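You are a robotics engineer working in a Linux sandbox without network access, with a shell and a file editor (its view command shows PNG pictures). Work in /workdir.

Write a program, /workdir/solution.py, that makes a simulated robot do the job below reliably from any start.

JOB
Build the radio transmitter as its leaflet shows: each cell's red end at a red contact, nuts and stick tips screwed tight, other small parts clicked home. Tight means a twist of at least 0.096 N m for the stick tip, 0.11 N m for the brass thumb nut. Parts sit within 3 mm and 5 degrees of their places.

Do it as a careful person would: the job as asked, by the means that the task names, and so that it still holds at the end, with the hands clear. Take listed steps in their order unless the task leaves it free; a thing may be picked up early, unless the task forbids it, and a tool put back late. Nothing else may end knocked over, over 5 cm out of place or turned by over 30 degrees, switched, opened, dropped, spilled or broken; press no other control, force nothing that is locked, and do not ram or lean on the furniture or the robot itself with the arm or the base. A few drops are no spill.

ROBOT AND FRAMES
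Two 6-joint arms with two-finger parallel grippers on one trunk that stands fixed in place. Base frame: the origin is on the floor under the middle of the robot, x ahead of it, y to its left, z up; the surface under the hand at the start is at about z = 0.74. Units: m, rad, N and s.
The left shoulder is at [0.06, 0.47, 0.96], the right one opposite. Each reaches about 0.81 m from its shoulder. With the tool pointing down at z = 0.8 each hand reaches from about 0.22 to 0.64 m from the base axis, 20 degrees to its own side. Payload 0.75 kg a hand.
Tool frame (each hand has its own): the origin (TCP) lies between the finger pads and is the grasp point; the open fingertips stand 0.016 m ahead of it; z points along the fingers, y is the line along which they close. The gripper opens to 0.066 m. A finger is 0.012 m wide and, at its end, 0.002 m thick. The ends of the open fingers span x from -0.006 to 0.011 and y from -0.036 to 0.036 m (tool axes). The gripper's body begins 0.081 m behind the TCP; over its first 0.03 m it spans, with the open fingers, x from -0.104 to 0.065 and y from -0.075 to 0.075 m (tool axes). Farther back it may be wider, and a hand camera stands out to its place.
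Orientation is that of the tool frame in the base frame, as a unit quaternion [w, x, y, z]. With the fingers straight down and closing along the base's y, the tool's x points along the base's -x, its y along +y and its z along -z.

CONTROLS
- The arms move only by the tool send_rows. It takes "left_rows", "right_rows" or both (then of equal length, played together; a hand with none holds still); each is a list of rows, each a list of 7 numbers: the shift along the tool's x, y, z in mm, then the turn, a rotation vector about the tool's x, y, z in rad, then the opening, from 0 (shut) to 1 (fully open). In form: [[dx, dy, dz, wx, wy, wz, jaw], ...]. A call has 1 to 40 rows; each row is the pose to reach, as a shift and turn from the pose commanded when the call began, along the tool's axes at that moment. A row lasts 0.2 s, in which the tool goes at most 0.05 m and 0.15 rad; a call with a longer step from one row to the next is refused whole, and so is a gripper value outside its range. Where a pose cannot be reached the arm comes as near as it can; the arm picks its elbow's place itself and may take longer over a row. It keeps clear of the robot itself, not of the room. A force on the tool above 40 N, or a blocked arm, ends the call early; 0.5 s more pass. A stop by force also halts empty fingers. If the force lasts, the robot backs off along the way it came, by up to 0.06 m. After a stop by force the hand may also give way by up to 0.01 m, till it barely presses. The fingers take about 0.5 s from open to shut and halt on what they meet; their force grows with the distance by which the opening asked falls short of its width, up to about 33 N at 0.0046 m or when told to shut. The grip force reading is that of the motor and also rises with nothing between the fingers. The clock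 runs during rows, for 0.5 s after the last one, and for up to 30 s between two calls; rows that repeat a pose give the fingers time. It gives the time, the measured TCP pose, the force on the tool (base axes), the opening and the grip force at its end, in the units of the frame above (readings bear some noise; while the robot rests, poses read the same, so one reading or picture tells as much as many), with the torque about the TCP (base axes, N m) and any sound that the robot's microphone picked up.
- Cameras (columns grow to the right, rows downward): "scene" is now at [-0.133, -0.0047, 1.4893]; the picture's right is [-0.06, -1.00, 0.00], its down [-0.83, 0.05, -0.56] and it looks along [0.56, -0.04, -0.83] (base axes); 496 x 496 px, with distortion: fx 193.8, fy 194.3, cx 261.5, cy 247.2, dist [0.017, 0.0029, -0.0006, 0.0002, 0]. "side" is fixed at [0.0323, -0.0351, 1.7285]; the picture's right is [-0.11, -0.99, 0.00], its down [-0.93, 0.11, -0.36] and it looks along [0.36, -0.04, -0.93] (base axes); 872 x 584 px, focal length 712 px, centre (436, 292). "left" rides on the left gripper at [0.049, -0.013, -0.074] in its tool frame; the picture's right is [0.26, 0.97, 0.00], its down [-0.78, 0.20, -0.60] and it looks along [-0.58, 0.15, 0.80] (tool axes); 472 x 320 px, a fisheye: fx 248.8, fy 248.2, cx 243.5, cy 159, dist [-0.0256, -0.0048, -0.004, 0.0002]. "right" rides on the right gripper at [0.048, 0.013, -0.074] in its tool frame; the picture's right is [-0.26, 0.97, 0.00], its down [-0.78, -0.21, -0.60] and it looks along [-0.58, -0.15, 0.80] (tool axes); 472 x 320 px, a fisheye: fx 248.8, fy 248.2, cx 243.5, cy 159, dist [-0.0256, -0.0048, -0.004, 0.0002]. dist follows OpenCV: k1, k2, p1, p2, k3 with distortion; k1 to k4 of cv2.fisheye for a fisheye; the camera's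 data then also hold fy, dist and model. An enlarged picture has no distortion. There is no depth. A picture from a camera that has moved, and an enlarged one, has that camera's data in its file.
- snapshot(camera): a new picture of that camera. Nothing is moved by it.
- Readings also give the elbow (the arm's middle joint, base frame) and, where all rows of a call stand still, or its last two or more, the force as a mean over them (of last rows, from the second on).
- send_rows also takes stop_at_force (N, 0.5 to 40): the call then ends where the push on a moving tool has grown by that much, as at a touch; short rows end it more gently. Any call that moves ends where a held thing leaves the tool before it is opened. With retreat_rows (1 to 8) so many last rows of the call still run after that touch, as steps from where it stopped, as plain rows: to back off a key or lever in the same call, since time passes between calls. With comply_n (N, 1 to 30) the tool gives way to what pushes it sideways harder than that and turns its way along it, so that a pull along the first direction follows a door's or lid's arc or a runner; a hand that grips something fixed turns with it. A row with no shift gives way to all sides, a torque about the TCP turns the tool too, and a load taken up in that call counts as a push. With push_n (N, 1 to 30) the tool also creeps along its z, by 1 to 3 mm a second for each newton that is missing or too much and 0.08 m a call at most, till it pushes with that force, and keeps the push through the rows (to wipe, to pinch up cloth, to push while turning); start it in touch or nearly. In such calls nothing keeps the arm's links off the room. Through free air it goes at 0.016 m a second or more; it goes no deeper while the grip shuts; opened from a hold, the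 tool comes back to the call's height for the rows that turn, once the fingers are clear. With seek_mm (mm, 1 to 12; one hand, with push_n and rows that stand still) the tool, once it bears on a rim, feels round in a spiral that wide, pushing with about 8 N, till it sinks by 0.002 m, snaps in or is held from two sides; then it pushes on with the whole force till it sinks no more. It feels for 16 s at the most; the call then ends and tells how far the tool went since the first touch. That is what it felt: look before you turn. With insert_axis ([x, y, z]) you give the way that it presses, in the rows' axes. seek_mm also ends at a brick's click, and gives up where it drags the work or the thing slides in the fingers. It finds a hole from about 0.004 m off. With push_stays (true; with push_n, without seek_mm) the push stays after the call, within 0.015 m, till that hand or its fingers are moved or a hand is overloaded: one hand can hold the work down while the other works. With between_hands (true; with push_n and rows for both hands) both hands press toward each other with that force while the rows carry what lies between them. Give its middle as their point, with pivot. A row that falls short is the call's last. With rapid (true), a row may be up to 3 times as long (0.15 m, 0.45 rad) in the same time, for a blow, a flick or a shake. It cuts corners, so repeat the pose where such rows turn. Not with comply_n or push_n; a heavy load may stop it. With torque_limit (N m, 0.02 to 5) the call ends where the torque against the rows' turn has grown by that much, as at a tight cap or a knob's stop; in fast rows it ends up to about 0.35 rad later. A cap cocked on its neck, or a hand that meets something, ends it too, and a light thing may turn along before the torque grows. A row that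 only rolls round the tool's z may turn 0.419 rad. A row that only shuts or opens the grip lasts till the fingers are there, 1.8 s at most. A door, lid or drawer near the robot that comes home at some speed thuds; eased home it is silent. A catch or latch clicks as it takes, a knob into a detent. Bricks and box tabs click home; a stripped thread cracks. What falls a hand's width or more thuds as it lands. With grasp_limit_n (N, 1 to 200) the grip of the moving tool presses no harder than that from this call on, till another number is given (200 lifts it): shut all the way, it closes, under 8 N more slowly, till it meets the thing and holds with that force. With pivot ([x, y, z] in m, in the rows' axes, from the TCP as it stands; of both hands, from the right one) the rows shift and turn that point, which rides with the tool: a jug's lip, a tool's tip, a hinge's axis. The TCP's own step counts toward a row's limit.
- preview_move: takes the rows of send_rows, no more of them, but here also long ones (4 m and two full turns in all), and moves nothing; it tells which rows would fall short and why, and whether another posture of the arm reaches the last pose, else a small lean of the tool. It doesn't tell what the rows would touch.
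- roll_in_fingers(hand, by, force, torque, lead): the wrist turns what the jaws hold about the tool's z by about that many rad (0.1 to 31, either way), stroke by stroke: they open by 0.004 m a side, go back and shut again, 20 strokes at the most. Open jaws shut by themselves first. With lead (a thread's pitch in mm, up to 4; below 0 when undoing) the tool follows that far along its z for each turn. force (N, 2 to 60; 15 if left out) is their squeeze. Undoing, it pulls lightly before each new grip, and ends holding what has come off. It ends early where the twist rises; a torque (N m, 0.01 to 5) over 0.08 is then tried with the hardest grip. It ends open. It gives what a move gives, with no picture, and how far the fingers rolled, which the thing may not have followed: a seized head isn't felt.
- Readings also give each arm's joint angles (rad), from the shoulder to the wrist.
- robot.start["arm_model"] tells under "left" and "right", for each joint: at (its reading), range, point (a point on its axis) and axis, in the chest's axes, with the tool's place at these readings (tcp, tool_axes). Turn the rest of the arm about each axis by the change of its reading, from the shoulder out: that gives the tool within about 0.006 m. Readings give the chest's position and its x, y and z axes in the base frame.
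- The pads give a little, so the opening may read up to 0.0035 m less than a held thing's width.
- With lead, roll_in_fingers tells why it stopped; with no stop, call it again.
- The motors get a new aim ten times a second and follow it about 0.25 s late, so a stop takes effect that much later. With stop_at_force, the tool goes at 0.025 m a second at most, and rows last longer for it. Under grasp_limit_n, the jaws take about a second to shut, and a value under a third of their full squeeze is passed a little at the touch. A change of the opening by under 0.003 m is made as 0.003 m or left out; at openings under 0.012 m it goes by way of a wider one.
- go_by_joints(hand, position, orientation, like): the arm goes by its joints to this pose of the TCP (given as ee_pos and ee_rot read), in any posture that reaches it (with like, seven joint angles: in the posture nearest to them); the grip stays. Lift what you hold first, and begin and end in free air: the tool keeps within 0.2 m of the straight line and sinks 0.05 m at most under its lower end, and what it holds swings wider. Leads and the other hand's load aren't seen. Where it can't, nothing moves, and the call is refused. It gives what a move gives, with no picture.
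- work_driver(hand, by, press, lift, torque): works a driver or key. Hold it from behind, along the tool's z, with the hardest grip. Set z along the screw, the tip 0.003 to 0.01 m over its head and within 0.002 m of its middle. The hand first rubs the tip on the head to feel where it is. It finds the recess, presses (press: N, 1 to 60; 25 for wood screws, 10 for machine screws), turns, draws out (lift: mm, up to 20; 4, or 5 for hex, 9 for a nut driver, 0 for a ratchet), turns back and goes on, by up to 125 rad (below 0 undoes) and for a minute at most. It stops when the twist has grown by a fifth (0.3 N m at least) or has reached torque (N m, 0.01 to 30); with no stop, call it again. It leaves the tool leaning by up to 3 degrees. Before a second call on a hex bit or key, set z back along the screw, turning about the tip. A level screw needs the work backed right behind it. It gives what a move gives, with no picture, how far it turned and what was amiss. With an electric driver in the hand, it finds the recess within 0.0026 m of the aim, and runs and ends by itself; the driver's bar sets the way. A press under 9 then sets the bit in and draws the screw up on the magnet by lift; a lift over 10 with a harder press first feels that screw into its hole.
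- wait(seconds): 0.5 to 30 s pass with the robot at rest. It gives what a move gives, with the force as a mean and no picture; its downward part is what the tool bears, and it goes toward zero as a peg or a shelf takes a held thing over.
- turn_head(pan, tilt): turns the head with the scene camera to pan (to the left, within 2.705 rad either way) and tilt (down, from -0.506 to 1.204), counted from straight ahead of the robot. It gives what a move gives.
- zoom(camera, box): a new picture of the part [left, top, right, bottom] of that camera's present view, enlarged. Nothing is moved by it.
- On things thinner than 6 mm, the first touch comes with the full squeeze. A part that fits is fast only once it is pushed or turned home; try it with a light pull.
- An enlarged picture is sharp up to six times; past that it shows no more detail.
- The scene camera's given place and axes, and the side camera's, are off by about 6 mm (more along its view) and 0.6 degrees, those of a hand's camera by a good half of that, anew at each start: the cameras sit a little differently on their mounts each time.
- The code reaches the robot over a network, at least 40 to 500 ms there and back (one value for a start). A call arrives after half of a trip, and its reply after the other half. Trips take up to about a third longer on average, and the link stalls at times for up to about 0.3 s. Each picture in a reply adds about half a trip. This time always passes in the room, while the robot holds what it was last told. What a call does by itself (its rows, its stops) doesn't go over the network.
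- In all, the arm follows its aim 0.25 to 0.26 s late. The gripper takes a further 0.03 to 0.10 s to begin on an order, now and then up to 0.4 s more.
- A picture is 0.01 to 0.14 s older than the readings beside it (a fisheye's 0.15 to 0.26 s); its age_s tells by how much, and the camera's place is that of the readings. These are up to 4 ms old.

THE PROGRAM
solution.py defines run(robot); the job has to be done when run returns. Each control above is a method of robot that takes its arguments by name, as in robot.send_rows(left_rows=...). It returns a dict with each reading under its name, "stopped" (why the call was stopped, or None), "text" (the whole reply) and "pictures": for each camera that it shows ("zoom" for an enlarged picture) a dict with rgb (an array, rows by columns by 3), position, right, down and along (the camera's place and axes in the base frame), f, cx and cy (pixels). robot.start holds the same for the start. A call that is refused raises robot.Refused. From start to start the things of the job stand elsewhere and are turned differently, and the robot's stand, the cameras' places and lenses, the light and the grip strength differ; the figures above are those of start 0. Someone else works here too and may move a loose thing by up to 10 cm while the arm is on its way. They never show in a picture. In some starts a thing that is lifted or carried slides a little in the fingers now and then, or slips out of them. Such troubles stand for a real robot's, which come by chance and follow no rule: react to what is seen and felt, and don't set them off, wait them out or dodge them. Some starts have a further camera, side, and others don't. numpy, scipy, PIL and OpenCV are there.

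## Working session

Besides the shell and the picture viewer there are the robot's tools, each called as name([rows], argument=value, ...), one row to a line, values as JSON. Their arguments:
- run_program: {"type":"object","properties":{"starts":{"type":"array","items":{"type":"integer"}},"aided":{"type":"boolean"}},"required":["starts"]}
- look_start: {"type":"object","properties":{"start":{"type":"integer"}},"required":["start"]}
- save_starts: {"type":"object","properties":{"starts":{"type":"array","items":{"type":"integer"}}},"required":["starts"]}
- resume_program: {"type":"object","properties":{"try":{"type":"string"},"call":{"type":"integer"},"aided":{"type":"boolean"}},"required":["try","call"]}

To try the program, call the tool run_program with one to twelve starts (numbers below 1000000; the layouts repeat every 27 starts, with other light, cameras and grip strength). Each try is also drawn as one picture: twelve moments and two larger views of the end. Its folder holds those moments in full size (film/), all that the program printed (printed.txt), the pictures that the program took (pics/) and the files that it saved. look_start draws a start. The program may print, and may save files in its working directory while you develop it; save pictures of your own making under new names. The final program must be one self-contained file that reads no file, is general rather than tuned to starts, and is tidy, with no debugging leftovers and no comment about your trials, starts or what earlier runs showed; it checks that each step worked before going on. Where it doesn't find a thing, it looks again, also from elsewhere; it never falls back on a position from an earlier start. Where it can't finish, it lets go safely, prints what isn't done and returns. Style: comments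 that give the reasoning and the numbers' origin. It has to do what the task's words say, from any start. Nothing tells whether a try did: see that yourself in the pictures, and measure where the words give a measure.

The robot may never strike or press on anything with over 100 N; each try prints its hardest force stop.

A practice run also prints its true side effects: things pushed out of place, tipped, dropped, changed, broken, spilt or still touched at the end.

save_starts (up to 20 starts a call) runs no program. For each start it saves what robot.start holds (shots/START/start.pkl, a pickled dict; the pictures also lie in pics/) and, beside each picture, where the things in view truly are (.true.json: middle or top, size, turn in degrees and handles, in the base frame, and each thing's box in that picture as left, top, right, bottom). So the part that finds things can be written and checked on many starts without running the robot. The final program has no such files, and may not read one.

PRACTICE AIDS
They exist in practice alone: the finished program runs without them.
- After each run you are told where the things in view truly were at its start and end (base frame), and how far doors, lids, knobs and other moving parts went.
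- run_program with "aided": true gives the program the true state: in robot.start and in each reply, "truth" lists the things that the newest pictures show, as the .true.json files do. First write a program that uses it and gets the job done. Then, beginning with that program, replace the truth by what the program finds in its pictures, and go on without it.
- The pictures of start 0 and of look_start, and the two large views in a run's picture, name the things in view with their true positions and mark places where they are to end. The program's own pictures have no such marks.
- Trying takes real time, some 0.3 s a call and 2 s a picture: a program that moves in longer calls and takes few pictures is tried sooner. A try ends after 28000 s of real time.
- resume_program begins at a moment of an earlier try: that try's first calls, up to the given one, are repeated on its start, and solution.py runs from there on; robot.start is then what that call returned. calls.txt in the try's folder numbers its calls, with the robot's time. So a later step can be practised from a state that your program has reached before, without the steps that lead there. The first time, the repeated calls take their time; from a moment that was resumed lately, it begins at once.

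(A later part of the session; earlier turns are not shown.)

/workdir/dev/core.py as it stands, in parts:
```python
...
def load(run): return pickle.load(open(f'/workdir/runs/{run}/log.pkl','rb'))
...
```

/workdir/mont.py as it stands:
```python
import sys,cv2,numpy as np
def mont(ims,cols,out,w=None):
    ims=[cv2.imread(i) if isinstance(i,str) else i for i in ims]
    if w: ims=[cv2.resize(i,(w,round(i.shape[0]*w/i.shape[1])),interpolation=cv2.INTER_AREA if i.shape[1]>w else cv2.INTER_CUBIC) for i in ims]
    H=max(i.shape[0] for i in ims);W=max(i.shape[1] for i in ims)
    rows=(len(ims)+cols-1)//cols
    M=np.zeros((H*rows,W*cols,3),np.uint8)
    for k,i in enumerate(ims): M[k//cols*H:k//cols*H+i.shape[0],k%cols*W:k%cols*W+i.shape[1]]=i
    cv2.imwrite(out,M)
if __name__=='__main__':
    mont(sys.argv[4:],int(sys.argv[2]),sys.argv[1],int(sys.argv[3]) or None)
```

```bash
cd /workdir && cat src/60_bench.py
```

```text
# ----------------------------------------------------------------------------------------------
# The bench: what is known to be where, how it is looked at, and how the arms get about over it.
# ----------------------------------------------------------------------------------------------

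BOARD_TOP = 748.0       # the table's height, as given, and the board's thickness
# Over the table's ends, in front of the shoulders, the arms hide nothing from the head camera.
PARKED = {side: inverse(pose((275, -s * 30, 50), np.diag([-1.0, 1, -1]))) for side, s in (('left', 1), ('right', -1))}
SIGHT = unit([0, -0.3, 1])      # a hand camera looks at things in its picture's upper half, clear of the fingers
IDENTITY = np.eye(4)


@dataclass(eq=False)
class Part:
    kind: Kind
    T: np.ndarray
    fast: bool = False      # whether it has clicked, or been screwed tight

    @property
    def middle(self):
        return apply(self.T, self.kind.middle)


class Bench:
    def __init__(self, robot):
        self.robot, self.rng = robot, np.random.default_rng(0)
        self.hands = [Hand(robot, side) for side in SHOULDERS]
        self.case, self.fitted, self.loose = IDENTITY, [], []       # fitted parts have poses in the case's frame
        self.head = IDENTITY                                        # from the head camera's told pose to its true one
        self.refuted = []                                           # parts that a closer look did not bear out

    # ---- what is known ----

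    def assembly(self):
        return Mesh(CASE.pieces + [piece.moved(part.T) for part in self.fitted for piece in part.kind.pieces])

    def place_case(self, T):
        """Note the case's pose as a camera has it; it does stand flat on the board."""
        self.case = pose(T[:3, 3] * (1, 1, 0), about_z(np.arctan2(T[1, 0], T[0, 0])))

    def things(self, without=None):
        return ([(BOARD, IDENTITY), (CASE, self.case)] + [(part.kind.mesh, self.case @ part.T) for part in self.fitted]
                + [(part.kind.mesh, part.T) for part in self.loose if part is not without])

    def of_kind(self, kind):
        return [part for part in self.loose if part.kind is kind]

    def missing(self, kind):
        return len(kind.seats) - sum(part.kind is kind for part in self.fitted)

    def terrain(self, without=None, extra=()):
        return terrain_of(self.things(without) + [(SURROUNDINGS, IDENTITY), *extra])

    def ground(self):
        """What a loose part can rest on."""
        return terrain_of(self.things()[:2 + len(self.fitted)])

    # ---- getting about ----

    def travel(self, hand, goal, load=None):
        """Straight up as far as is needed, across by the joints, and straight down. load: a held part's corners."""
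        terrain = self.terrain()
        points = np.vstack([points[::2] for points, _ in hand_shape(round(hand.width))] + ([] if load is None else [load]))
        for level in (0, 70, 100, 130, 170, 210, 260):
            ends = [self.raised(hand, T, level) for T in (hand.T, goal)]
            first, last = (hand.model.joints(T) for T in ends)
            path = np.linspace(first, last, int(np.abs(last - first).max() / 0.04) + 2)
            # The arm trails its aim and cuts corners by about a centimetre.
            crowded = terrain.crowding(np.array([hand.model.tool(q) for q in path]), [(points, [(16, 14, 1)])]).any()
            if not crowded and clear_of_trunk(path).all():
                break
        if ends[0][2, 3] > hand.T[2, 3] + 1:
            hand.move(ends[0], 0.6)
        if hand.astray:
            hand.jump(hand.aim)
        hand.follow([last])
        if ends[1][2, 3] > goal[2, 3] + 1:
            hand.move(goal, 0.6)
        trace('travel', hand.side, level, gap(goal, hand.T)[:3])

    @staticmethod
    def raised(hand, T, level):
        """T lifted to a level, and drawn towards the shoulder if it would be out of reach there."""
        if level <= T[2, 3]:
            return T
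        T = shifted(T, (level - T[2, 3]) * EZ)
        wrist = wrist_of(T) - hand.model.base[:3, 3]
        return shifted(T, -unit(wrist * (1, 1, 0)) * 1.1 * max(np.linalg.norm(wrist) - MAX_REACH - 5, 0))

    def park(self, but=None):
        for hand in self.hands:
            if hand is not but and np.abs(hand.aim - PARKED[hand.side]).max() > 0.001:
                self.travel(hand, hand.model.tool(PARKED[hand.side]))
                hand.jump(PARKED[hand.side])
                hand.set_jaws(JAW_OPEN)

    def go_to_view(self, hand, terrain, point, size, before=(), nearest=170, least_slant=28, margin=22):
        """Bring the camera to where it sees a thing of this radius well, from another side than the views before."""
        n, rng = 2500, self.rng
        slant = rng.uniform(0, 50 * DEG, n)
        towards = about_z(rng.uniform(0, 2 * np.pi, n)) @ about_y(slant)
        eyes = point + rng.uniform(nearest, nearest + 70, n)[:, None] * towards[..., 2]
        tools = pose(eyes, towards @ about_z(rng.uniform(0, 2 * np.pi, n)) @ swing(SIGHT, -EZ)) @ inv(hand.model.mount)
        # From straight above the hand would shade the thing, and its top would glare.
        price = awkwardness(hand, tools) + 2 * ramp(slant, least_slant * DEG, (least_slant - 25) * DEG)
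        price += np.linalg.norm(eyes - point, axis=1) / 200
        for view in before:
            price += 1.5 * ramp(towards[..., 2] @ unit(view.T[:3, 3] - point), np.cos(60 * DEG), 1)
            price += 0.2 * (tools[:, :3, :3] @ hand.model.mount[:3, 0]) @ view.T[:3, 0] / len(before)
        some = np.flatnonzero(np.isfinite(price))
        for offset in size * np.array([EX, -EX, EY, -EY]) / 2:
            line = point + offset + np.arange(size, 140, 3)[:, None] * towards[some, None, :, 2]
            price[some] += 0.8 * (terrain.under(line) > line[..., 2]).any(1)
        points = np.vstack([points[::4] for points, _ in hand_shape(round(JAW_OPEN))])
        price[some] += terrain.crowding(tools[some], [(points, [(margin, margin, np.inf)])])
        if not np.isfinite(price.min()):
            raise Trouble(f'the {hand.side} camera cannot get a view')
        self.park(but=hand)
        self.travel(hand, tools[price.argmin()])
        hand.rest(2)

    def shot(self, hand, point, span, without=None):
        view = hand.look(point, span)
        return Shot(view, Drawing(view, self.things(without) + [(fingers(hand.width), hand.T)]))

    # ---- the head camera ----

    def zoom_on(self, lens, xs, ys):
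        """An enlarged picture of a patch of the bench; lens is any picture taken from the head's present place."""
        pixels = view_of(lens, self.head @ camera_pose(lens)).project(list(itertools.product(xs, ys, (0, 60))))
        size = np.array(lens['rgb'].shape[1::-1])
        half = np.clip(np.ptp(pixels, axis=0).max() / 2, size[0] / 12, size.min() / 2)
        middle = np.clip((pixels.min(0) + pixels.max(0)) / 2, half, size - half)
        picture = self.robot.zoom(camera='scene', box=[float(v) for v in (*(middle - half), *(middle + half))])['pictures']['zoom']
        return view_of(picture, self.head @ camera_pose(picture))

    def panorama(self):
        tiles = [self.zoom_on(self.lens, (-260, 180), (y - 135, y + 135)) for y in (-230, 0, 230)]
        return mosaic(tiles, np.array([-60.0, 0, 0]), (1100, 560))

    def find_board(self):
        """Sets the bench frame from the dark case on the grey board, and places the head camera by their edges."""
        for hand in self.hands:
            hand.jump(PARKED[hand.side])
        mesh, self.case, self.loose = Mesh(BOARD.pieces + CASE.pieces), IDENTITY, []
        for pan, tilt in ((0, 0.95), (0, 0.8), (0.3, 0.95), (-0.3, 0.95)):
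            self.robot.turn_head(pan=pan, tilt=tilt)
            self.lens = self.robot.snapshot(camera='scene')['pictures']['scene']
            self.head = pose((0, 0, -BOARD_TOP))
            view = self.zoom_on(self.lens, (100, 850), (-550, 550))
            self.head = inv(match_from_above(view, mesh)) @ self.head
            view = self.panorama()
            told = inv(self.head) @ view.T
            for doubt in (spread([12, 12, 8], 1.5), spread(2, 0.3)):
                fit = align([view], mesh, IDENTITY, doubt)
                view.T = inv(fit.T) @ view.T
            trace('board', fit.match, fit.count)
            if fit.match > 0.45:
                self.head = view.T @ inv(told)
                # The board is level and at a known height, whatever the head's told pose makes of it.
                origin = apply(inv(self.head), np.zeros(3))
                origin += (origin - told[:3, 3]) * (BOARD_TOP - origin[2]) / (origin[2] - told[2, 3])
                return pose(origin, about_z(-np.arctan2(self.head[1, 0], self.head[0, 0])))
        raise Trouble('the board and the case are not to be seen')

    # ---- calibration ----

    def calibrate(self, hand):
        """Measure the arm on the case from many sides; till then it may be 2 cm from where it reads."""
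        mesh, views, middle = Mesh(BOARD.pieces + CASE.pieces), [], np.array([0, 0, 15.0])
        for attempt in range(20):
            known = len(hand.model.sightings)
            # Every third view takes in the holders too, which steadies the arm's figures far from the case.
            aside = np.array([-100, 110 if hand.side == 'left' else -110, 0]) * (known % 3 == 2)
            self.go_to_view(hand, self.terrain(), middle + aside, 60, views, 195, 15, 50 if known < 2 else 30)
            view = hand.look(middle + 0.6 * aside, 330 if aside.any() else 240)
            doubt = hand.model.camera_doubt(hand.q)
            for shape, cov, seek in ((CASE, doubt, True), (mesh, spread(3, 1), False)):
                others = [(part.kind.mesh, part.T) for part in self.loose] + [(BOARD, IDENTITY)] * seek
                backdrop = Drawing(view, others + [(fingers(hand.width), view.T @ inv(hand.model.mount))])
                fit = place_camera(view, shape, cov, backdrop, seek)
                view.T = fit.T
            trace('calib', hand.side, fit.match, fit.count, gap(hand.T @ hand.model.mount, fit.T)[:3])
            if fit.match > 0.55:
                hand.model.learn(hand.q, fit.T, fit.cov)
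                views.append(view)
            if len(views) == 10:
                return
        raise Trouble(f'the {hand.side} camera does not make out the case')

    # ---- finding loose parts ----

    def overview(self):
        """With the arms aside, find the case and all loose parts anew in the head camera."""
        self.park()
        view, mesh = self.panorama(), self.assembly()
        backdrop = Drawing(view, [(BOARD, IDENTITY)])
        fit = align([view], mesh, self.case, spread([3, 3, 0.3], [0.1, 0.1, 2]), [backdrop])
        if fit.match < 0.45:
            found = align([view], mesh, match_from_above(view, mesh, 40), spread([8, 8, 0.3], [0.1, 0.1, 4]), [backdrop])
            fit = max(fit, found, key=lambda f: f.match)
        trace('overview case', fit.match, gap(self.case, fit.T))
        if np.abs(apply(fit.T, CASE.points) - apply(self.case, CASE.points)).max() > 3 and fit.match > 0.45:
            self.place_case(fit.T)
        self.take_stock(view)
        trace.keep('overview', view=view, things=self.things())

    def take_stock(self, view, kinds=(COVER, CELL, RADIO, DISPLAY, STICK, AERIAL, KNOB, NUT, TIP), extra=()):
        """Bring the list of loose parts up to date from one view; large parts first, as they hide small ones."""
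        ground, before = self.ground(), self.loose
        self.loose = [part for part in before if part.kind not in kinds]
        shot = Shot(view, Drawing(view, self.things() + list(extra)))
        for kind in kinds:
            wanted = self.missing(kind)
            # A part that is merely hidden scores nothing either way, and stays on the list.
            found = [(merit_of(kind, [shot], ground, part.T) + 0.75, part) for part in before if part.kind is kind]
            if sum(score > 1.15 for score, _ in found) < wanted:
                trials = [(spot, None) for spot in colour_spots(view, shot.maps, shot.backdrop, ground, kind)[:wanted + 3]]
                for spot, guess in trials + [(apply(AERIAL_HOLDER, kind.middle), AERIAL_HOLDER)] * (kind is AERIAL):
                    poses = colour_poses(kind, [shot.evidence(kind, spot)], ground, spot, guess)
                    if merit_of(kind, [shot], ground, poses[0]) > 0.05:
                        score, T = max((sharpened(kind, [shot], ground, T) for T in poses), key=lambda f: f[0])
                        # From the head, an aerial in its holder has the outline of one that lies behind it.
                        found.append((score + 0.4 * (guess is not None and score > 0.6), Part(kind, T)))
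            trace('stock', kind.name, [(round(float(m), 2), p.middle.round().tolist()) for m, p in found])
            found = [(score - 0.3 * sum(p.kind is kind and np.linalg.norm(p.middle - part.middle) < 10 for p in self.refuted), part)
                     for score, part in found]
            kept = []
            for score, part in sorted(found, key=lambda f: -f[0]):
                if score > 0.6 and len(kept) < wanted and all(np.linalg.norm(part.middle - p.middle) > kind.radius for p in kept):
                    kept.append(part)
            self.loose += kept
            shot.backdrop = Drawing(view, [(kind.mesh, part.T) for part in kept], shot.backdrop)

    def search(self, kind):
        """Look over the board with the hand cameras, first where the case hides things from the head."""
        for x, y in ((100, 70), (100, 210), (-30, 210), (-170, 210), (-150, 70), (0, 50), (-30, 320)):
            for hand, point in zip(self.hands, np.array([(x, y, 5.0), (x, -y, 5.0)])):
                with contextlib.suppress(Trouble):
                    self.go_to_view(hand, self.terrain(), point, 40, nearest=210, least_slant=10)
                    view = hand.look(point, 280)
                    self.take_stock(view, [kind], [(fingers(hand.width), hand.T)])
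                    trace.keep('search', view=view, things=self.things())
                if self.of_kind(kind):
                    return
        self.refuted = []
        raise Trouble(f'no {kind.name} is to be seen')

    def measure(self, part, hand):
        """Sets the part's exact pose from two to four sides with a hand camera."""
        kind, ground, terrain, shots = part.kind, self.ground(), self.terrain(part), []
        for count in range(1, 5):
            self.go_to_view(hand, terrain, part.middle, min(kind.radius, 30), [s.view for s in shots], 165 + 0.4 * kind.radius)
            shots.append(self.shot(hand, part.middle, 2 * kind.radius + 55, part))
            if count > 1:
                T, score, lead = pose_from(kind, shots, ground, part.T)
                trace.keep('measure', kind=kind.name, shots=shots, T=part.T, found=T, things=self.things(part), side=hand.side)
                trace('measure', kind.name, count, score, lead, apply(T, kind.middle), T[:3, 2])
                if score > (1.1, 0.9, 0.7)[count - 2] and lead >= (0.25, 0.12, 0)[count - 2]:
                    part.T = T
                    return
                if score < 0.35:
                    break
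        self.loose.remove(part)
        self.refuted.append(part)
        raise Trouble(f'the {kind.name} is not where it seemed to be')


@functools.cache
def fingers_at(opening):
    return Mesh(finger_pieces(opening))


def fingers(opening):
    return fingers_at(round(opening * 2) / 2)


def match_from_above(view, mesh, turn=12):
    """The rough pose of a large thing lying on the level z = 0, by its light and dark, within turn degrees."""
    def from_above(image, middle, half, yaw=0.0):
        steps = [np.arange(-h, h + 1, 4.0) for h in half]
        points = np.stack([*np.meshgrid(*steps, indexing='ij'), np.zeros((len(steps[0]), len(steps[1])))], -1)
        return tone(sample(image, view.project(apply(pose(middle, about_z(yaw)), points))))

    middle, half = view.on_level(view.centre, 0), 4 * np.ceil(np.abs(mesh.points[:, :2]).max(0) / 4 + 4)
    template = from_above(cv2.GaussianBlur(Drawing(view, [(mesh, pose(middle))]).rgb, (0, 0), 1.5), middle, half)
    found = []
    for yaw in np.arange(-turn, turn + 1, 2) * DEG:
        scores = cv2.matchTemplate(from_above(cv2.GaussianBlur(view.smooth, (0, 0), 1.5), middle, half + 200, yaw),
                                   template, cv2.TM_CCOEFF_NORMED)
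        offset = 4.0 * np.array(np.unravel_index(scores.argmax(), scores.shape)) - 200
        found.append((scores.max(), pose(middle, about_z(yaw)) @ pose((*offset, 0))))
    trace('from above', max(f[0] for f in found))
    return max(found, key=lambda f: f[0])[1]
```

```bash
cd /workdir && cat src/70_skills.py
```

```text
# ----------------------------------------------------------------------------------------------
# Handling one part: take it, set it down, seat it, press it, screw it on, and check it.
# ----------------------------------------------------------------------------------------------

@dataclass
class Hold:
    """A part in a hand; G is the tool's pose in the part's frame, origin the tool's pose when it gripped."""
    hand: Hand
    kind: Kind
    G: np.ndarray
    width: float
    origin: np.ndarray

    @property
    def T(self):
        return self.hand.T @ inv(self.G)

    @property
    def foot(self):
        """The point of the part that has to find its place, in the tool frame."""
        return apply(inv(self.G), self.kind.middle * (self.kind is CELL))

    @property
    def corners(self):
        return apply(inv(self.G), skin(self.kind.pieces, 15))


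def centred(kind, G, width):
    """The grip G as the closing pads leave it: square to the faces that they meet, with the part midway."""
    grips = grips_of(kind)
    candidates = (twins(kind, 72)[:, None] @ grips.G[grips.width == width]).reshape(-1, 4, 4)
    like = candidates[np.argmax(np.einsum('nij,ij->n', candidates[:, :3, :3], G[:3, :3]))]
    R = swing(G[:3, 1], like[:3, 1]) @ G[:3, :3]
    pad = apply(G, PAD)
    return pose(pad - R[:, 1] * (R[:, 1] @ (pad - like[:3, 3])) - R @ PAD, R)


def roomy_opening(terrain, tools, width):
    """The widest opening of the jaws that costs nothing more at these tool poses than a narrow one."""
    openings = [min(round(width + extra), round(JAW_OPEN)) for extra in (14, 9, 5)]
    prices = [terrain.crowding(np.array(tools), hand_shape(opening)).max() for opening in openings]
    return next(opening for opening, price in zip(openings, prices) if price <= prices[-1] + 0.15)


def spans(hand, width):
    """Whether the jaws are as wide as this; the pads give, so they read about 1.1 mm less."""
    return abs(hand.width + 1.1 - width) < 2.7


class Fitter(Bench):
    def __init__(self, robot):
        super().__init__(robot)
        self.hold = None

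    # ---- taking and leaving ----

    def rise(self, hand):
        hand.move(self.raised(hand, hand.T, hand.T[2, 3] + 30), 0.25)

    def approach(self, hand, part, G, width):
        """Bring the open fingers round the part, after a last look from just above it."""
        kind, tool = part.kind, part.T @ G
        self.park(but=hand)
        hand.set_jaws(roomy_opening(self.terrain(part), [tool], width))
        above = apply(part.T, kind.corners)[:, 2].max() - apply(tool, fingers(hand.opening).points)[:, 2].min()
        self.travel(hand, shifted(tool, min(above + 14, 45) * EZ))
        hand.rest(2)
        shot = self.shot(hand, part.middle, 2 * kind.radius + 25, part)
        fit = fit_in([shot], kind.mesh, part.T, spread([1.5, 1.5, 0.4], min(3, 60 / kind.radius)))
        merit = merit_of(kind, [shot], self.ground(), fit.T)
        trace('last look', kind.name, fit.match, fit.count, merit, gap(part.T, fit.T)[:3], gap(part.T, fit.T)[3:] / DEG)
        trace.keep('last look', shots=[shot], kind=kind.name, T=part.T, found=fit.T, things=self.things(part) + [(fingers(hand.width), hand.T)])
        if fit.match < 0.3 or merit < -0.1:
            raise Trouble(f'the {kind.name} has moved')
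        part.T = nearest_twin(fit.T, part.T, kind.symmetry)
        if hand.settle(part.T @ G, PAD, 0.3, 1.0)[2] > 3.5:
            raise Trouble(f'the fingers are held up above the {kind.name}')

    @staticmethod
    def grip(hand, kind, width):
        hand.set_jaws(0, 3)
        if not spans(hand, width):
            hand.rest(3)
        trace('gripped', hand.width, width, hand.reply[hand.side + '_finger_force'])
        if not spans(hand, width):
            raise Trouble(f'the grip on the {kind.name} is {hand.width:.0f} mm wide, not {width:.0f}')

    def take(self, hand, part, G, width):
        self.approach(hand, part, G, width)
        self.grip(hand, part.kind, width)
        self.hold = Hold(hand, part.kind, centred(part.kind, inv(part.T) @ hand.T, width), width, hand.T)
        self.loose.remove(part)
        self.rise(hand)
        self.look_at_hold()

    def look_at_hold(self):
        """Find how the part sits in the fingers now, and give the view."""
        hold = self.hold
        hand, kind = hold.hand, hold.kind
        hand.rest(2)
        if not spans(hand, hold.width):
            raise Trouble(f'the {kind.name} has slipped')
        shot = self.shot(hand, apply(hold.T, kind.middle), 2 * kind.radius + 20)
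        # Between flat pads it can only slide along them and turn about the line on which they close.
        pads = pose(apply(hand.T, PAD), hand.T[:3, :3])
        still, slid = (fit_in([shot], kind.mesh, hold.T, spread([mm, 0.4, mm], [0.8, degrees, 0.8], pads, hold.T))
                       for mm, degrees in ((0.8, 2), (3.5, 9)))
        fit = slid if slid.match > still.match + 0.08 else still
        trace('in hand', kind.name, still.match, slid.match, fit.count, gap(hold.G, inv(fit.T) @ hand.T) / np.repeat([1, DEG], 3))
        trace.keep('in hand', shots=[shot], kind=kind.name, T=hold.T, found=fit.T, things=self.things() + [(fingers(hand.width), hand.T)])
        if fit.match < 0.25:
            raise Trouble(f'the {kind.name} does not show in the fingers as it should')
        hold.G = inv(nearest_twin(fit.T, hold.T, kind.symmetry)) @ hand.T
        return shot.view

    def let_go(self):
        """Open and rise; the part counts as loose till it is found to be home."""
        hold = self.hold
        hand, part = hold.hand, Part(hold.kind, hold.T, hold.hand.clicked)
        hand.relax()
        self.hold = None
        self.loose.append(part)
        hand.set_jaws(roomy_opening(self.terrain(part), [hand.T], hold.width), 4)
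        self.rise(hand)
        return part

    def put(self, tool):
        """From above, set the held part down where the tool has this pose."""
        self.hold.hand.settle(tool, self.hold.foot, 0, 3)
        self.hold.hand.clicked = False
        return self.let_go()

    # ---- seating ----

    def case_as_seen(self, views, covering, doubt=spread([2.5, 2.5, 0.8], [0.25, 0.25, 1.5])):
        """The case's pose as one hand's camera has it from one place, with these things before it; None if it isn't there."""
        backdrops = [Drawing(view, [(BOARD, IDENTITY)] + covering) for view in views]
        fit = align(views, self.assembly(), self.case, doubt, backdrops)
        trace('case', fit.match, fit.count, gap(self.case, fit.T)[:3], gap(self.case, fit.T)[3:] / DEG)
        trace.keep('case', shots=views, mesh=self.assembly(), T=self.case, found=fit.T, things=[(BOARD, IDENTITY)] + covering)
        return fit.T if fit.match > 0.45 and fit.count > 120 else None

    def measure_case(self, hand):
        middle = apply(self.case, (0, 0, 15))
        self.go_to_view(hand, self.terrain(), middle, 60, (), 185, 10)
        case = self.case_as_seen([hand.look(middle, 240)], [(fingers(hand.width), hand.T)])
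        if case is None:
            raise Trouble('the case is not where it was')
        self.place_case(case)

    def seat(self, local):
        """From above, bring the held part into its place, given in the case's frame, and push it home."""
        hold = self.hold
        hand, kind = hold.hand, hold.kind
        for _ in range(3):
            views = [self.look_at_hold(), hand.look(apply(self.case, local[:3, 3] / 2), 260)]
            case = self.case_as_seen(views, [(kind.mesh, hold.T), (fingers(hand.width), hand.T)])
            if case is not None:
                self.place_case(case)
            elif kind is COVER:         # it hides the case, which has been looked at just before
                case = self.case
            else:
                raise Trouble('the case is not where it was')
            tool, hand.clicked = case @ local @ hold.G, False
            hand.settle(tool, hold.foot, kind.entry + 2.5, 0.6)
            if self.sink(hand, tool, hold.foot, kind.entry - 1.5):
                # Beyond about 20 N the part slides in the fingers.
                self.push(hand, tool, hold.foot, range(8, 21, 3) if kind.clicks else ())
                return
            hand.move(shifted(hand.T, 16 * EZ), 0.25)
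        raise Trouble(f'the {kind.name} does not go in')

    @staticmethod
    def sink(hand, tool, point, rim):
        """Go down by feel till something bears. If a point of the tool is then still rim mm too high, feel round."""
        aim, tries = tool, 0
        for _ in range(50):
            height = (apply(hand.T, point) - apply(tool, point))[2]
            if height < -3 or hand.bears and height < rim:
                return True
            if hand.bears:
                tries += 1
                if tries > 16:
                    break
                aim = shifted(tool, about_z(1.1 * tries) @ EX * (0.6 + 0.1 * tries))
            hand.inch(aim, point, 0 if hand.bears else 1.5)
            trace('sink', apply(hand.T, point) - apply(tool, point), gap(tool, hand.T)[3:] / DEG, hand.force, tries)
        return False

    @staticmethod
    def push(hand, tool, point, forces):
        """Press straight down, harder step by step, till a click is heard."""
        for force in forces:
            height = (apply(hand.T, point) - apply(tool, point))[2]
            if hand.clicked or height < -3:
                break
            hand.move(shifted(tool, (height - 0.5) * EZ), load=-force * EZ, hold=2)
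            trace('push', force, apply(hand.T, point) - apply(tool, point), hand.force, hand.width)

    def press(self, part, seat):
        """Press a part that stands in its seat home with the shut fingers, on the middle of its top."""
        kind, home = part.kind, self.case @ seat
        top = np.r_[part.middle[:2], apply(home, kind.corners)[:, 2].max()]
        proud = apply(part.T, kind.corners)[:, 2].max() - top[2]
        bearing, slant, roll = np.mgrid[0:360:15, 0:56:5, 0:360:45].reshape(3, -1) * DEG
        turns = about_z(bearing) @ about_y(np.pi - slant) @ about_z(roll)
        # Slanted fingers touch with the lower edge of their ends.
        ends = oblong(3.75, 0, 10.5, 4.4, 16)
        shares = np.exp(-2 * (turns[:, 2] @ ends.T))
        points = shares @ ends / shares.sum(1, keepdims=True)
        tools = pose(top - np.einsum('nij,nj->ni', turns, points), turns)
        price = (slant / (40 * DEG)) ** 2 + 0.3 * np.abs(np.cos(roll)) + self.terrain(part).crowding(tools, hand_shape(0)[:2])
        prices = np.array([price + awkwardness(hand, tools) for hand in self.hands])
        if not np.isfinite(prices.min()):
            raise Trouble(f'there is no way to press the {kind.name}')
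        side, k = np.unravel_index(prices.argmin(), prices.shape)
        hand = self.hands[side]
        self.park(but=hand)
        hand.set_jaws(0, 3)
        self.travel(hand, shifted(tools[k], (proud + 20) * EZ))
        hand.rest(2)
        # This posture has its own small error, which the part's place as seen from here takes out.
        shot = self.shot(hand, part.middle, 2 * kind.radius + 25, part)
        fit = fit_in([shot], kind.mesh, part.T, spread([1.2, 1.2, 0.3], 0.3))
        tool = shifted(tools[k], (fit.T - part.T)[:3, 3] * (fit.match > 0.4))
        hand.clicked = False
        hand.settle(tool, points[k], proud + 2.5, 0.7)
        self.sink(hand, tool, points[k], np.inf)
        self.push(hand, tool, points[k], range(8, 33, 4))
        part.fast = part.fast or hand.clicked
        hand.relax()
        self.rise(hand)
        return hand

    # ---- screwing ----

    def best_stroke(self, part):
        """The hand, the grip and the run of poses that screw a part on with the least ado."""
        grips, terrain, found = grips_of(part.kind), self.terrain(part), []
        for hand, k in itertools.product(self.hands, np.flatnonzero(grips.G[:, 2, 2] < -0.6)):
            poses, price = widest_stroke(hand, terrain, part.kind, pose(part.T[:3, 3]), grips.G[k], grips.width[k])
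            if len(poses) > 2:
                found.append((price + 2 * grips.price[k] + 16 / (len(poses) - 1), hand, grips.G[k], poses))
        if not found:
            raise Trouble(f'there is no room to turn the {part.kind.name}')
        trace('stroke', [(f[0], f[1].side, f[2][:3, 2], len(f[3])) for f in [min(found, key=lambda f: f[0])]])
        return min(found, key=lambda f: f[0])[1:]

    def follow_case(self, hand, part):
        """Look at the case past the fingers, which are round the part; gives how far it has turned clockwise."""
        before, place = self.case, part.T[:3, 3]
        case = self.case_as_seen([hand.look((place + before[:3, 3]) / 2, 260)], [(part.kind.mesh, part.T), (fingers(hand.width), hand.T)],
                                 spread([1.2, 1.2, 0.6], [0.25, 0.25, 4], pose(place), before))
        if case is None:
            raise Trouble('the case is not where it was')
        self.place_case(case)
        part.T = pose(apply(self.case @ inv(before), place), part.T[:3, :3])
        return -gap(before, self.case)[5]

    def stroke(self, hand, part, G, span, left):
        """Turn the gripped part, which is left mm from its seat, through one stroke; gives the greatest twist felt,
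        and whether the part is surely tight."""
        start, angle, along, twists = part.T, 0.0, 0.0, [0.0]
        # A slanted grip also bends the part, by up to 0.25 N m, and the wrist feels a share of that as twist.
        sure = part.kind.twist + 0.05 + 0.25 * np.tan(np.arccos(-G[2, 2]))
        while angle < span - 0.01:
            # From the first touch the twist grows by 0.05 N m with each notch.
            notches = 1 if twists[-1] > 0.07 else 2 if left - PITCH * angle / (2 * np.pi) < 0.9 else 4
            angles = np.minimum(angle + NOTCH * np.arange(1, notches + 1), span)
            # The push keeps the thread in touch and the case on the board.
            hand.follow([hand.model.joints(T) for T in start @ pose(R=about_z(-angles)) @ G], load=-4 * EZ)
            # Only the last joint runs freely enough to tell the twist; its own friction is 0.025 N m.
            twists.append((-hand.torque @ forward(hand.q)[:3, 2] - 0.025) / -G[2, 2])
            angle = angles[-1]
            trace('turn', angle / DEG, twists[-1], hand.force[2], hand.width)
            # The case stands loose, and it takes 0.2 N m to turn it along.
            if twists[-1] > 0.07:
                along += self.follow_case(hand, part)
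            if min(twists[-2:]) > sure or along > 3 * DEG:
                return max(twists), True
        return max(twists), False

    def screw(self, part, seat):
        """Turn a part that stands on its thread, stroke by stroke, till it is tight; gives the hand that did it."""
        kind, width = part.kind, part.kind.pinches[0][2]
        hand, G, poses = self.best_stroke(part)
        span, part.T = (len(poses) - 1) * NOTCH, poses[0]
        self.approach(hand, part, G, width)
        opening, part.T = hand.opening, pose(part.T[:3, 3], poses[0, :3, :3])
        left = first = part.T[2, 3] - seat[2, 3]
        for turned in np.arange(span, 24 * np.pi, span):
            self.grip(hand, kind, width)
            twist, tight = self.stroke(hand, part, G, span, left)
            left -= PITCH * span / (2 * np.pi)
            hand.relax()
            hand.set_jaws(opening, 3)
            # Or else a whole turn past the seat: then the fingers have slipped on it with all their hold.
            part.fast = left < 1.2 and (tight or left < -PITCH and twist > kind.twist)
            if part.fast or tight or turned > 5 * np.pi and left > max(first - 0.8, 1.2):
                break
            back = part.T @ pose(6 * EZ, about_z(np.arange(-span, 0.01, NOTCH))) @ G
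            hand.follow([hand.model.joints(T) for T in back], hold=3)
            self.follow_case(hand, part)
            shot = self.shot(hand, part.middle, 2 * kind.radius + 25, part)
            part.T = pose(fit_in([shot], kind.mesh, part.T, spread([0.6, 0.6, 0.8], 0.3)).T[:3, 3], part.T[:3, :3])
            if left > 0.9:
                left = (left + part.T[2, 3] - seat[2, 3]) / 2
            trace('height', (inv(self.case) @ part.T)[:3, 3], left, twist)
            hand.settle(part.T @ G, PAD, 0.3, 1.0)
        self.rise(hand)
        return hand

    # ---- checking ----

    def examine(self, part, hand, seat):
        """Sets the pose of a part at its seat from two sides, each time against the case; False if it isn't there."""
        kind, shots = part.kind, []
        for _ in range(2):
            self.go_to_view(hand, self.terrain(part), part.middle, min(kind.radius, 30), [s.view for s in shots], 165 + 0.4 * kind.radius)
            views = [hand.look(part.middle, 2 * kind.radius + 45), hand.look(apply(self.case, seat[:3, 3] / 2), 260)]
            case = self.case_as_seen(views, [(kind.mesh, part.T), (fingers(hand.width), hand.T)])
            if case is not None:
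                if not shots:
                    self.place_case(case)
                views[0].T = self.case @ inv(case) @ views[0].T
            shots.append(Shot(views[0], Drawing(views[0], self.things(part) + [(fingers(hand.width), hand.T)])))
        fit = max((fit_in(shots, kind.mesh, T, spread([1, 1, 2.5], min(2, 60 / kind.radius)), 0.3)
                   for T in (part.T, nearest_twin(self.case @ seat, part.T, kind.symmetry))), key=lambda f: f.match)
        trace('examined', kind.name, fit.match, fit.count, gap(nearest_twin(self.case @ seat, fit.T, kind.symmetry), fit.T) / np.repeat([1, DEG], 3))
        trace.keep('examined', shots=shots, kind=kind.name, T=part.T, found=fit.T, things=self.things(part))
        if fit.match > 0.4:
            part.T = fit.T
        return fit.match > 0.4
```

```bash
cd /workdir && cat src/80_job.py dev/core2.py solution.py
```

```text
# ----------------------------------------------------------------------------------------------
# The job.
# ----------------------------------------------------------------------------------------------

class Job(Fitter):
    def __init__(self, robot):
        super().__init__(robot)
        self.shaken, self.trouble = False, None     # whether the last step ended in trouble, and the last one met

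    def attempt(self, step, *arguments):
        """Do a step, from a safe state; False if it met trouble."""
        try:
            if self.shaken:
                self.recover()
            self.shaken = False
            step(*arguments)
        except (Trouble, ValueError) as trouble:        # a fit to a hopeless picture ends in the latter
            trace.fault(trouble)
            self.shaken, self.trouble = True, trouble
        return not self.shaken

    def recover(self):
        """Leave what is held in its seat or where it came from, and take the hands clear."""
        for hand in self.hands:
            hand.call('wait', seconds=0.5)
        hold = self.hold
        if hold and hold.hand.width > 2 and self.lodged(Part(hold.kind, hold.T)) is None:
            # Should the way back fail as well, the part is set down wherever it is then.
            tool, hold.origin = hold.origin, None
            if tool is None:
                corners = apply(hold.hand.T, hold.corners)
                tool = shifted(hold.hand.T, -(corners[:, 2] - self.terrain().under(corners)).min() * EZ)
            self.travel(hold.hand, shifted(tool, 30 * EZ), hold.corners)
            self.put(tool)
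        elif hold and hold.hand.width > 2:
            self.let_go()
        self.hold = None
        for hand in self.hands:
            if hand.opening < hand.width - 1:
                hand.relax()
                hand.set_jaws(hand.width + 8, 3)
        self.park()

    def prepare(self):
        frame = self.find_board()
        for hand in self.hands:
            hand.model = Calibration(hand.side, inv(frame) @ pose(SHOULDERS[hand.side]))
        self.overview()
        case = self.case
        for hand in self.hands:
            self.calibrate(hand)
        self.overview()
        if self.case is not case:
            raise Trouble('the case has moved while the arms were measured on it')

    # ---- choosing ----

    def free_seats(self, kind):
        return [seat for seat in kind.seats
                if not any(part.kind is kind and np.linalg.norm(part.T[:3, 3] - seat[:3, 3]) < 10 for part in self.fitted)]

    def lodged(self, part):
        """The free seat in which a loose part stands, past its rim; None if it stands in none."""
        for seat in self.free_seats(part.kind):
            off = gap(nearest_twin(self.case @ seat, part.T, part.kind.symmetry), part.T)
            if np.hypot(*off[:2]) < 3.5 and -4 < off[2] < part.kind.entry - 0.5 and np.linalg.norm(off[3:]) < 10 * DEG:
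                return seat
        return None

    def hardship(self, part, extra=()):
        """How hard a part is to take: the least price, lowered by every other grip that is nearly as good."""
        prices = taking_prices(self.hands, self.terrain(part, extra), part.kind, part.T)[1].min(1)
        return -0.5 * np.log(np.exp(-prices / 0.5).sum() + 1e-6)

    def in_the_way(self, part, seat):
        """The loose parts that lie on that seat, or would be hard to take once this part is in it."""
        seated = [(part.kind.mesh, self.case @ seat)]
        near = [other for other in self.loose
                if other is not part and np.linalg.norm(other.middle - seated[0][1][:3, 3]) < 140 + part.kind.radius]
        return [other for other in near if terrain_of(seated).under(apply(other.T, skin(other.kind.pieces, 5)), -2).max() > 0
                or self.hardship(other, seated) > max(self.hardship(other) + 0.5, 1)]

    def choose(self, kind):
        """The part of this kind and the seat that are the least trouble, the plan, and what is in the way."""
        options = []
        for part, seat in itertools.product(self.of_kind(kind), self.free_seats(kind)):
            plan, others = Plan(self.hands, self.terrain(part), kind, self.case @ seat), self.in_the_way(part, seat)
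            options.append((plan.best_grip(part.T, self.terrain(part), self.rng)[0] + 3 * len(others), part, seat, plan, others))
        trace('options', [(round(float(o[0]), 1), o[1].middle.round().astype(int).tolist(), round(o[2][1, 3]), len(o[4])) for o in options])
        return min(options, key=lambda option: option[0])[1:]

    def nearer_hand(self, part):
        return min(self.hands, key=lambda hand: np.linalg.norm(part.middle - hand.model.base[:3, 3]))

    # ---- fitting ----

    def carry(self, part, plan):
        """Take a part one step along a plan; gives it where it is let go, the hand, and whether that is its seat."""
        kind = part.kind
        price, hand = plan.best_grip(part.T, self.terrain(part), self.rng)[:2]
        hand = hand if np.isfinite(price) else self.nearer_hand(part)
        if kind is COVER:
            self.measure_case(hand)
        self.measure(part, hand)
        price, hand, part.T, G, width = plan.best_grip(part.T, self.terrain(part), self.rng)
        trace('grip', price, hand.side, (part.T @ G)[:3, 3], (part.T @ G)[:3, 2], width)
        if not np.isfinite(price):
            raise Trouble(f'there is no way to take the {kind.name}')
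        self.take(hand, part, G, width)
        hold = self.hold
        for _ in range(3):
            price, T, is_seat = plan.best_release(hold, G)
            trace('release', price, is_seat, T[:3, 3], T[:3, 2], (T @ hold.G)[:3, 2])
            if not np.isfinite(price):
                raise Trouble(f'the {kind.name} cannot be set down as it is held')
            corners = hold.corners
            self.travel(hand, shifted(T @ hold.G, (kind.entry + 16 if is_seat else 25) * EZ), corners)
            self.look_at_hold()
            if np.abs(hold.corners - corners).max() < 2:        # or else it has slid on the way
                break
        if not is_seat:
            return self.put(T @ hold.G), hand, False
        self.seat(inv(self.case) @ T)
        return self.let_go(), hand, True

    def finish(self, part, hand, seat):
        """Bring a part that stands in its seat home and see that it is; False if it has to come out again."""
        kind = part.kind
        for looks in (1, 2, 3):
            if not self.examine(part, hand, seat) and not part.fast:
                self.loose.remove(part)
                raise Trouble(f'the {kind.name} is not in its seat')
            # Of the 3 mm and 5 degrees that are allowed, about a third is kept for the cameras' error.
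            distance, angle = mismatch(self.case @ seat, part.T, kind.symmetry)
            home = distance < 2 and angle < 3.5 * DEG
            if home and (part.fast or not (kind.clicks or kind.twist)):
                break
            if looks == 3:
                # What has been pressed twice with 32 N and is all the way down has clicked unheard.
                if not (part.fast or kind.clicks and distance < 1):
                    return False
                if not home:
                    print(f'Doubtful: the {kind.name} is fast, but seems {distance:.1f} mm and {angle / DEG:.0f} degrees off.')
            elif not part.fast:
                if self.lodged(part) is None:
                    return False
                if kind.twist or kind.clicks:
                    hand = self.screw(part, seat) if kind.twist else self.press(part, seat)
        self.loose.remove(part)
        self.fitted.append(Part(kind, nearest_twin(seat, inv(self.case) @ part.T, kind.symmetry)))
        return True

    def fit_one(self, kind):
        """Bring a loose part of this kind home, or else move aside one that is in its way."""
        if all(self.lodged(part) is None for part in self.of_kind(kind)):
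            self.overview()
        trace.mark(kind.name)
        if not self.of_kind(kind):
            self.search(kind)
        for part in self.of_kind(kind):
            seat = self.lodged(part)
            if seat is not None and self.finish(part, self.nearer_hand(part), seat):
                return
        part, seat, plan, others = self.choose(kind)
        if others:
            other, terrain = others[0], self.terrain(others[0], [(kind.mesh, self.case @ seat)])
            plan = Plan(self.hands, terrain, other.kind, self.case @ self.free_seats(other.kind)[0])
            plan.bar_seat()
            self.carry(other, plan)
            return
        for _ in range(5):
            part, hand, seated = self.carry(part, plan)
            if seated and self.finish(part, hand, seat):
                return

    def build(self):
        if not any(self.attempt(self.prepare) for _ in range(3)):
            return
        for kind in LEAFLET:
            for _ in range(8 + 6 * len(kind.seats)):
                if self.missing(kind):
                    self.attempt(self.fit_one, kind)
            if self.missing(kind):      # the later steps rest on this one
                return


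def run(robot):
    job = Job(robot)
    job.build()
    any(job.attempt(job.park) for _ in range(3))
    undone = [f'{job.missing(kind)} x {kind.name}' for kind in LEAFLET if job.missing(kind)]
    print(f'Not done: {", ".join(undone)}. The last trouble: {job.trouble}.' if undone else 'The transmitter is built.')
import sys,glob,pickle,time,os; sys.path.insert(0,'/workdir/dev'); sys.path.insert(0,'/workdir')
import numpy as np
np.set_printoptions(precision=2,suppress=True,linewidth=200)
class Trace:
    def __init__(s): s.out=[]; s.quiet=(); s.file=sys.stdout; s.calls=lambda:0
    def __call__(s,*a):
        if a[0] in s.quiet: return
        print('%4d'%s.calls(),*[('%.2f'%x if isinstance(x,(float,np.floating)) else x) for x in a],file=s.file,flush=True)
    def heard(s,r):
        for l in r['text'].split('\n'):
            if 'heard' in l or 'stopped' in l.lower() and 'stops so' not in l: s('   >>',l[:200])
    def fault(s,e):
        import traceback
        s('!! TROUBLE',type(e).__name__,e,'@',' < '.join('%s:%d'%(f.name,f.lineno) for f in traceback.extract_tb(e.__traceback__)[::-1][:4]))
    def keep(s,tag,**k):
        def conv(x):
            if isinstance(x,View): return dict(view=vdump(x))
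            if isinstance(x,Shot): return dict(view=vdump(x.view))
            if isinstance(x,Kind): return dict(kind=x.name)
            if isinstance(x,Mesh):
                for n,m in named().items():
                    if m is x: return dict(mesh=n)
                return dict(pieces=[p.__dict__ for p in x.pieces])
            if isinstance(x,(list,tuple)): return [conv(y) for y in x]
            return x
        s.out.append(dict(tag=tag,call=s.calls(),**{a:conv(b) for a,b in k.items()}))
trace=Trace(); trace.quiet=('travel','stock','calib','from above')
for _f in sorted(glob.glob('/workdir/src/*.py')): exec(compile(open(_f).read(),_f,'exec'))
_s=open('/workdir/dev/core.py').read(); exec(_s[_s.index('def load(run)'):])
from mont import mont
KINDS={k.name:k for k in LEAFLET}
TRUTH={'lithium cell':CELL,'stick unit':STICK,'radio module':RADIO,'display module':DISPLAY,'transmitter cover':COVER,'brass thumb nut':NUT,'trim knob':KNOB,'stick tip':TIP,'transmitter aerial':AERIAL}
def named(): return dict(board=BOARD,case=CASE,**{k.name:k.mesh for k in LEAFLET})
def unconv(x):
    if isinstance(x,dict) and len(x)==1:
        (k,v),=x.items()
        if k=='view': return vload(v)
        if k=='kind': return KINDS[v]
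        if k=='mesh': return named()[v]
        if k=='pieces': return Mesh([Piece(p['low'],p['high'],*p['colours'],p['is_round']) for p in v])
    if isinstance(x,list): return [unconv(y) for y in x]
    return x
def kept(run,*tags):
    d=glob.glob(f'/workdir/runs/{run}*/log.pkl'); assert len(d)==1,d
    return [{k:unconv(v) for k,v in o.items()} for o in pickle.load(open(d[0],'rb'))['out'] if not tags or o['tag'] in tags]
def origin_of(start): return np.array([485,-20,748.])+[*{3:(100,0),21:(50,-50),24:(50,-50),26:(0,-50)}.get(start%27,(0,0)),0]
def this_start(): return int(os.getcwd().split('start')[-1].split('_')[0])
def dump_state(B):
    d={k:v for k,v in B.__dict__.items() if k not in('robot','hands','fitted','loose','overhead','hold','refuted','trouble')}
    d['hold']=B.hold and (B.hold.hand.side,B.hold.kind.name,B.hold.G,B.hold.width,B.hold.origin)
    d['hands']=[{**{a:b for a,b in h.__dict__.items() if a not in('robot','reply')},'model':dict(h.model.__dict__)} for h in B.hands]
    for n in('fitted','loose','refuted'): d[n]=[{**p.__dict__,'kind':p.kind.name} for p in getattr(B,n)]
    return pickle.dumps(d)
def load_state(cls,robot,blob):
    d=pickle.loads(blob); B=cls.__new__(cls); B.__dict__.update(d); B.robot=robot; B.hands=[]
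    for e in d['hands']:
        h=Hand.__new__(Hand); h.__dict__.update(e); h.robot=robot; h.model=Calibration.__new__(Calibration); h.model.__dict__.update(e['model']); B.hands.append(h)
    B.shaken=False; B.trouble=None
    for n in('fitted','loose','refuted'): setattr(B,n,[Part(**{**p,'kind':KINDS[p['kind']]}) for p in d.get(n,[])])
    if d['hold']: B.hold=Hold(B.hands[d['hold'][0]=='right'],KINDS[d['hold'][1]],*d['hold'][2:])
    return B
def dev(cls,resume=None):
    """resume=(run,call)"""
    def deco(f):
        def run(robot):
            R=Spy(robot); c0=resume[1] if resume else 0; trace.calls=lambda:c0+len(R.log); states={}
            B=load_state(cls,R,pickle.load(open(glob.glob(f'/workdir/runs/{resume[0]}*/states.pkl')[0],'rb'))[c0]) if resume else cls(R)
            trace.file=open('trace.txt','w')
            def mark(txt=''): states[trace.calls()]=dump_state(B); trace('== state',txt,'%.0fs'%(time.time()-t0))
            trace.mark=mark; t0=time.time()
            import cProfile,pstats; pr=cProfile.Profile(); pr.enable()
            try: f(B)
            finally:
                pr.disable(); pstats.Stats(pr,stream=open('prof.txt','w')).sort_stats('cumtime').print_stats(45)
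                pickle.dump(states,open('states.pkl','wb')); pickle.dump(dict(out=trace.out,log=R.log),open('log.pkl','wb')); print('calls',trace.calls(),'real %.0f s'%(time.time()-t0))
        return run
    return deco
def state(run,call=None):
    S=pickle.load(open(glob.glob(f'/workdir/runs/{run}*/states.pkl')[0],'rb')); return load_state(Job,None,S[call or max(S)])
exec(open('/workdir/dev/core2.py').read())
@dev(Job)
def run(job):
    job.build()
    any(job.attempt(job.park) for _ in range(3))
    print([(k.name,job.missing(k)) for k in LEAFLET if job.missing(k)] or 'built', job.trouble)
```

```bash
cd /workdir && ls shots | tr '\n' ' '; ls runs | tail -8; cat dev/see.py dev/sum.py dev/tr.sh; ls shots/0 shots/0/pics; python3 -c "
import json,glob
f=glob.glob('shots/0/pics/*scene*.true.json')[0]
d=json.load(open(f)); print(type(d)); print(json.dumps(d)[:1800])"
```

```text
0 1 10 100 1001 11 12 123456 13 14 15 16 17 18 19 2 20 21 22 23 24 25 26 27 3 30 4 48 5 5003 53 6 7 77777 8 9 999999 034_start1
035_start1
036_start1
037_start1
038_start108
038_start110
038_start112
038_start113
# see.py run out.png width cols call[:tag] ...  overlays of kept fits
exec(open('/workdir/dev/core2.py').read())
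K=kept(sys.argv[1]); ims=[]; W=int(sys.argv[2])
for a in sys.argv[4:]:
    c,_,tag=a.partition(':')
    for k in K:
        if k['call']==int(c) and k['tag'].startswith(tag):
            if 'view' in k: ims.append(overlay(k['view'],k['things'][1:],scale=1)); continue
            mesh=k['mesh'] if 'mesh' in k else KINDS[k['kind']].mesh
            for v in k['shots']:
                im=overlay(v,[(mesh,k['found'])],Drawing(v,k['things']),scale=1 if W<=v.size[0] else 2); cv2.putText(im,'%d %s'%(k['call'],k['tag']),(5,25),0,0.8,(255,255,0),2); ims.append(im)
mont(ims,int(sys.argv[3]),'/tmp/m.png',W)
# sum.py run... : one line per state, with anomalies
import sys,glob,re
for a in sys.argv[1:]:
  for d in sorted(glob.glob(f'/workdir/runs/{a}*/trace.txt')):
    print('#',d.split('/')[-2]); line=[]; last=None; tries=0; push=0; tw=[]; rep=0
    def flush():
        global line,last,rep
        s=' '.join(line); key=re.sub(r'^\d+|[\d.]+','',s)
        if line and key==last and '!!' in s: rep+=1
        elif line:
            if rep: print('   (x%d)'%rep); rep=0
            print(s)
        last=key; line=[]
    for l in open(d):
        t=re.sub(r'[\[\](),]',' ',l).split(); c=t[0]; f=lambda i:float(t[i])
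        if t[1]=='==': flush(); line=[c,t[-2][:5]+':']
        elif t[1]=='!!': line.append('!!'+c+' '+' '.join(t[4:t.index('@')])+'@'+t[t.index('@')+1].split(':')[0]+';')
        elif t[1]=='grip' and t[2]!='inf': line.append('%s%.1f'%(t[3][0].upper(),f(2)))
        elif t[1]=='release' and t[3]=='False': line.append('rest')
        elif t[1]=='measure' and int(t[-9])>2: line.append('m%s'%t[-9])
        elif t[1]=='in' and max(abs(f(i)) for i in(-6,-5,-4))>2 or t[1]=='in' and max(abs(f(i)) for i in(-3,-2,-1))>4: line.append('slid@'+c)
        elif t[1]=='sink': tries=max(tries,int(t[-1]))
        elif t[1]=='push': push=int(t[2])
        elif t[1]=='turn': tw.append(f(3))
        elif t[1]=='>>' and 'snap' not in l: line.append('<'+' '.join(t[2:8])+'@'+c+'>')
        elif t[1]=='stroke': line.append('str%s/%d°'%(t[-1],57.3*(1-f(-2)**2)**.5))
        elif t[1]=='examined':
            if tries: line.append('rim%d'%tries)
            if push: line.append('%dN'%push)
            if tw: line.append('tw%d:%.2f'%(len(tw),max(tw)))
            line.append('[%.1f %.1f %.0f°]'%((f(-6)**2+f(-5)**2)**.5,f(-4),(f(-3)**2+f(-2)**2+f(-1)**2)**.5)); tries=push=0; tw=[]
    flush()
    if rep: print('   (x%d)'%rep)
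#!/bin/bash
# tr.sh run [from [to]] : compact trace
awk -v a=${2:-0} -v b=${3:-99999} '$1>=a && $1<=b' /workdir/runs/$1*/trace.txt | grep -v -E "${X:-^$}" | sed -E 's/ +/ /g; s/\[ /[/g; s/ \]/]/g; s/np.float64//g' | cut -c1-${W:-150}
shots/0:
pics
start.pkl

shots/0/pics:
000_left.json
000_left.png
000_left.true.json
000_right.json
000_right.png
000_right.true.json
000_scene.json
000_scene.png
000_scene.true.json
000_side.json
000_side.png
000_side.true.json
<class 'dict'>
{"time_s": 0.0, "things": [{"name": "stick unit", "centre": [0.496, -0.273, 0.776], "size": [0.046, 0.046, 0.057], "yaw": -136.0, "tilt": 0, "foot_top_z": [0.748, 0.805], "box": [297, 216, 311, 229]}, {"name": "stick unit", "centre": [0.566, -0.212, 0.776], "size": [0.046, 0.046, 0.057], "yaw": -177.0, "tilt": 0, "foot_top_z": [0.748, 0.805], "box": [285, 207, 296, 218]}, {"name": "transmitter cover", "centre": [0.51, 0.185, 0.773], "size": [0.19, 0.132, 0.05], "yaw": 0.0, "tilt": 0, "foot_top_z": [0.748, 0.798], "box": [196, 207, 227, 242]}, {"name": "lithium cell", "centre": [0.337, 0.114, 0.757], "size": [0.065, 0.018, 0.018], "yaw": -77.0, "tilt": 0, "foot_top_z": [0.748, 0.766], "box": [218, 250, 233, 257]}, {"name": "stick tip", "centre": [0.349, -0.157, 0.754], "size": [0.013, 0.013, 0.02], "yaw": 111.0, "tilt": 90, "foot_top_z": [0.746, 0.762]}, {"name": "trim knob", "centre": [0.584, 0.046, 0.756], "size": [0.018, 0.018, 0.015], "yaw": 93.0, "tilt": 0, "foot_top_z": [0.748, 0.763]}, {"name": "brass thumb nut", "centre": [0.297, -0.303, 0.754], "size": [0.02, 0.02, 0.013], "yaw": -154.0, "tilt": 0, "foot_top_z": [0.748, 0.761]}, {"name": "lithium cell", "centre": [0.372, 0.259, 0.757], "size": [0.065, 0.018, 0.018], "yaw": 41.0, "tilt": 0, "foot_top_z": [0.748, 0.766], "box": [189, 243, 201, 255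]}, {"name": "stick tip", "centre": [0.32, -0.215, 0.758], "size": [0.013, 0.013, 0.02], "yaw": -90.0, "tilt": 0, "foot_top_z": [0.748, 0.768]}, {"name": "trim knob", "centre": [0.527, -0.156, 0.756], "size": [0.018, 0.018, 0.015], "yaw": -172.0, "tilt": 0, "foot_top_z": [0.748, 0.763]}, {"name": "brass thumb nut", "centre": [0.37, -0.265, 0.754], "size": [0.02, 0.02, 0.013], "yaw": -90.0, "tilt": 0, "foot_top_z": [0.748, 0.761]}, {"name": "display module", "centre": [0.2
```

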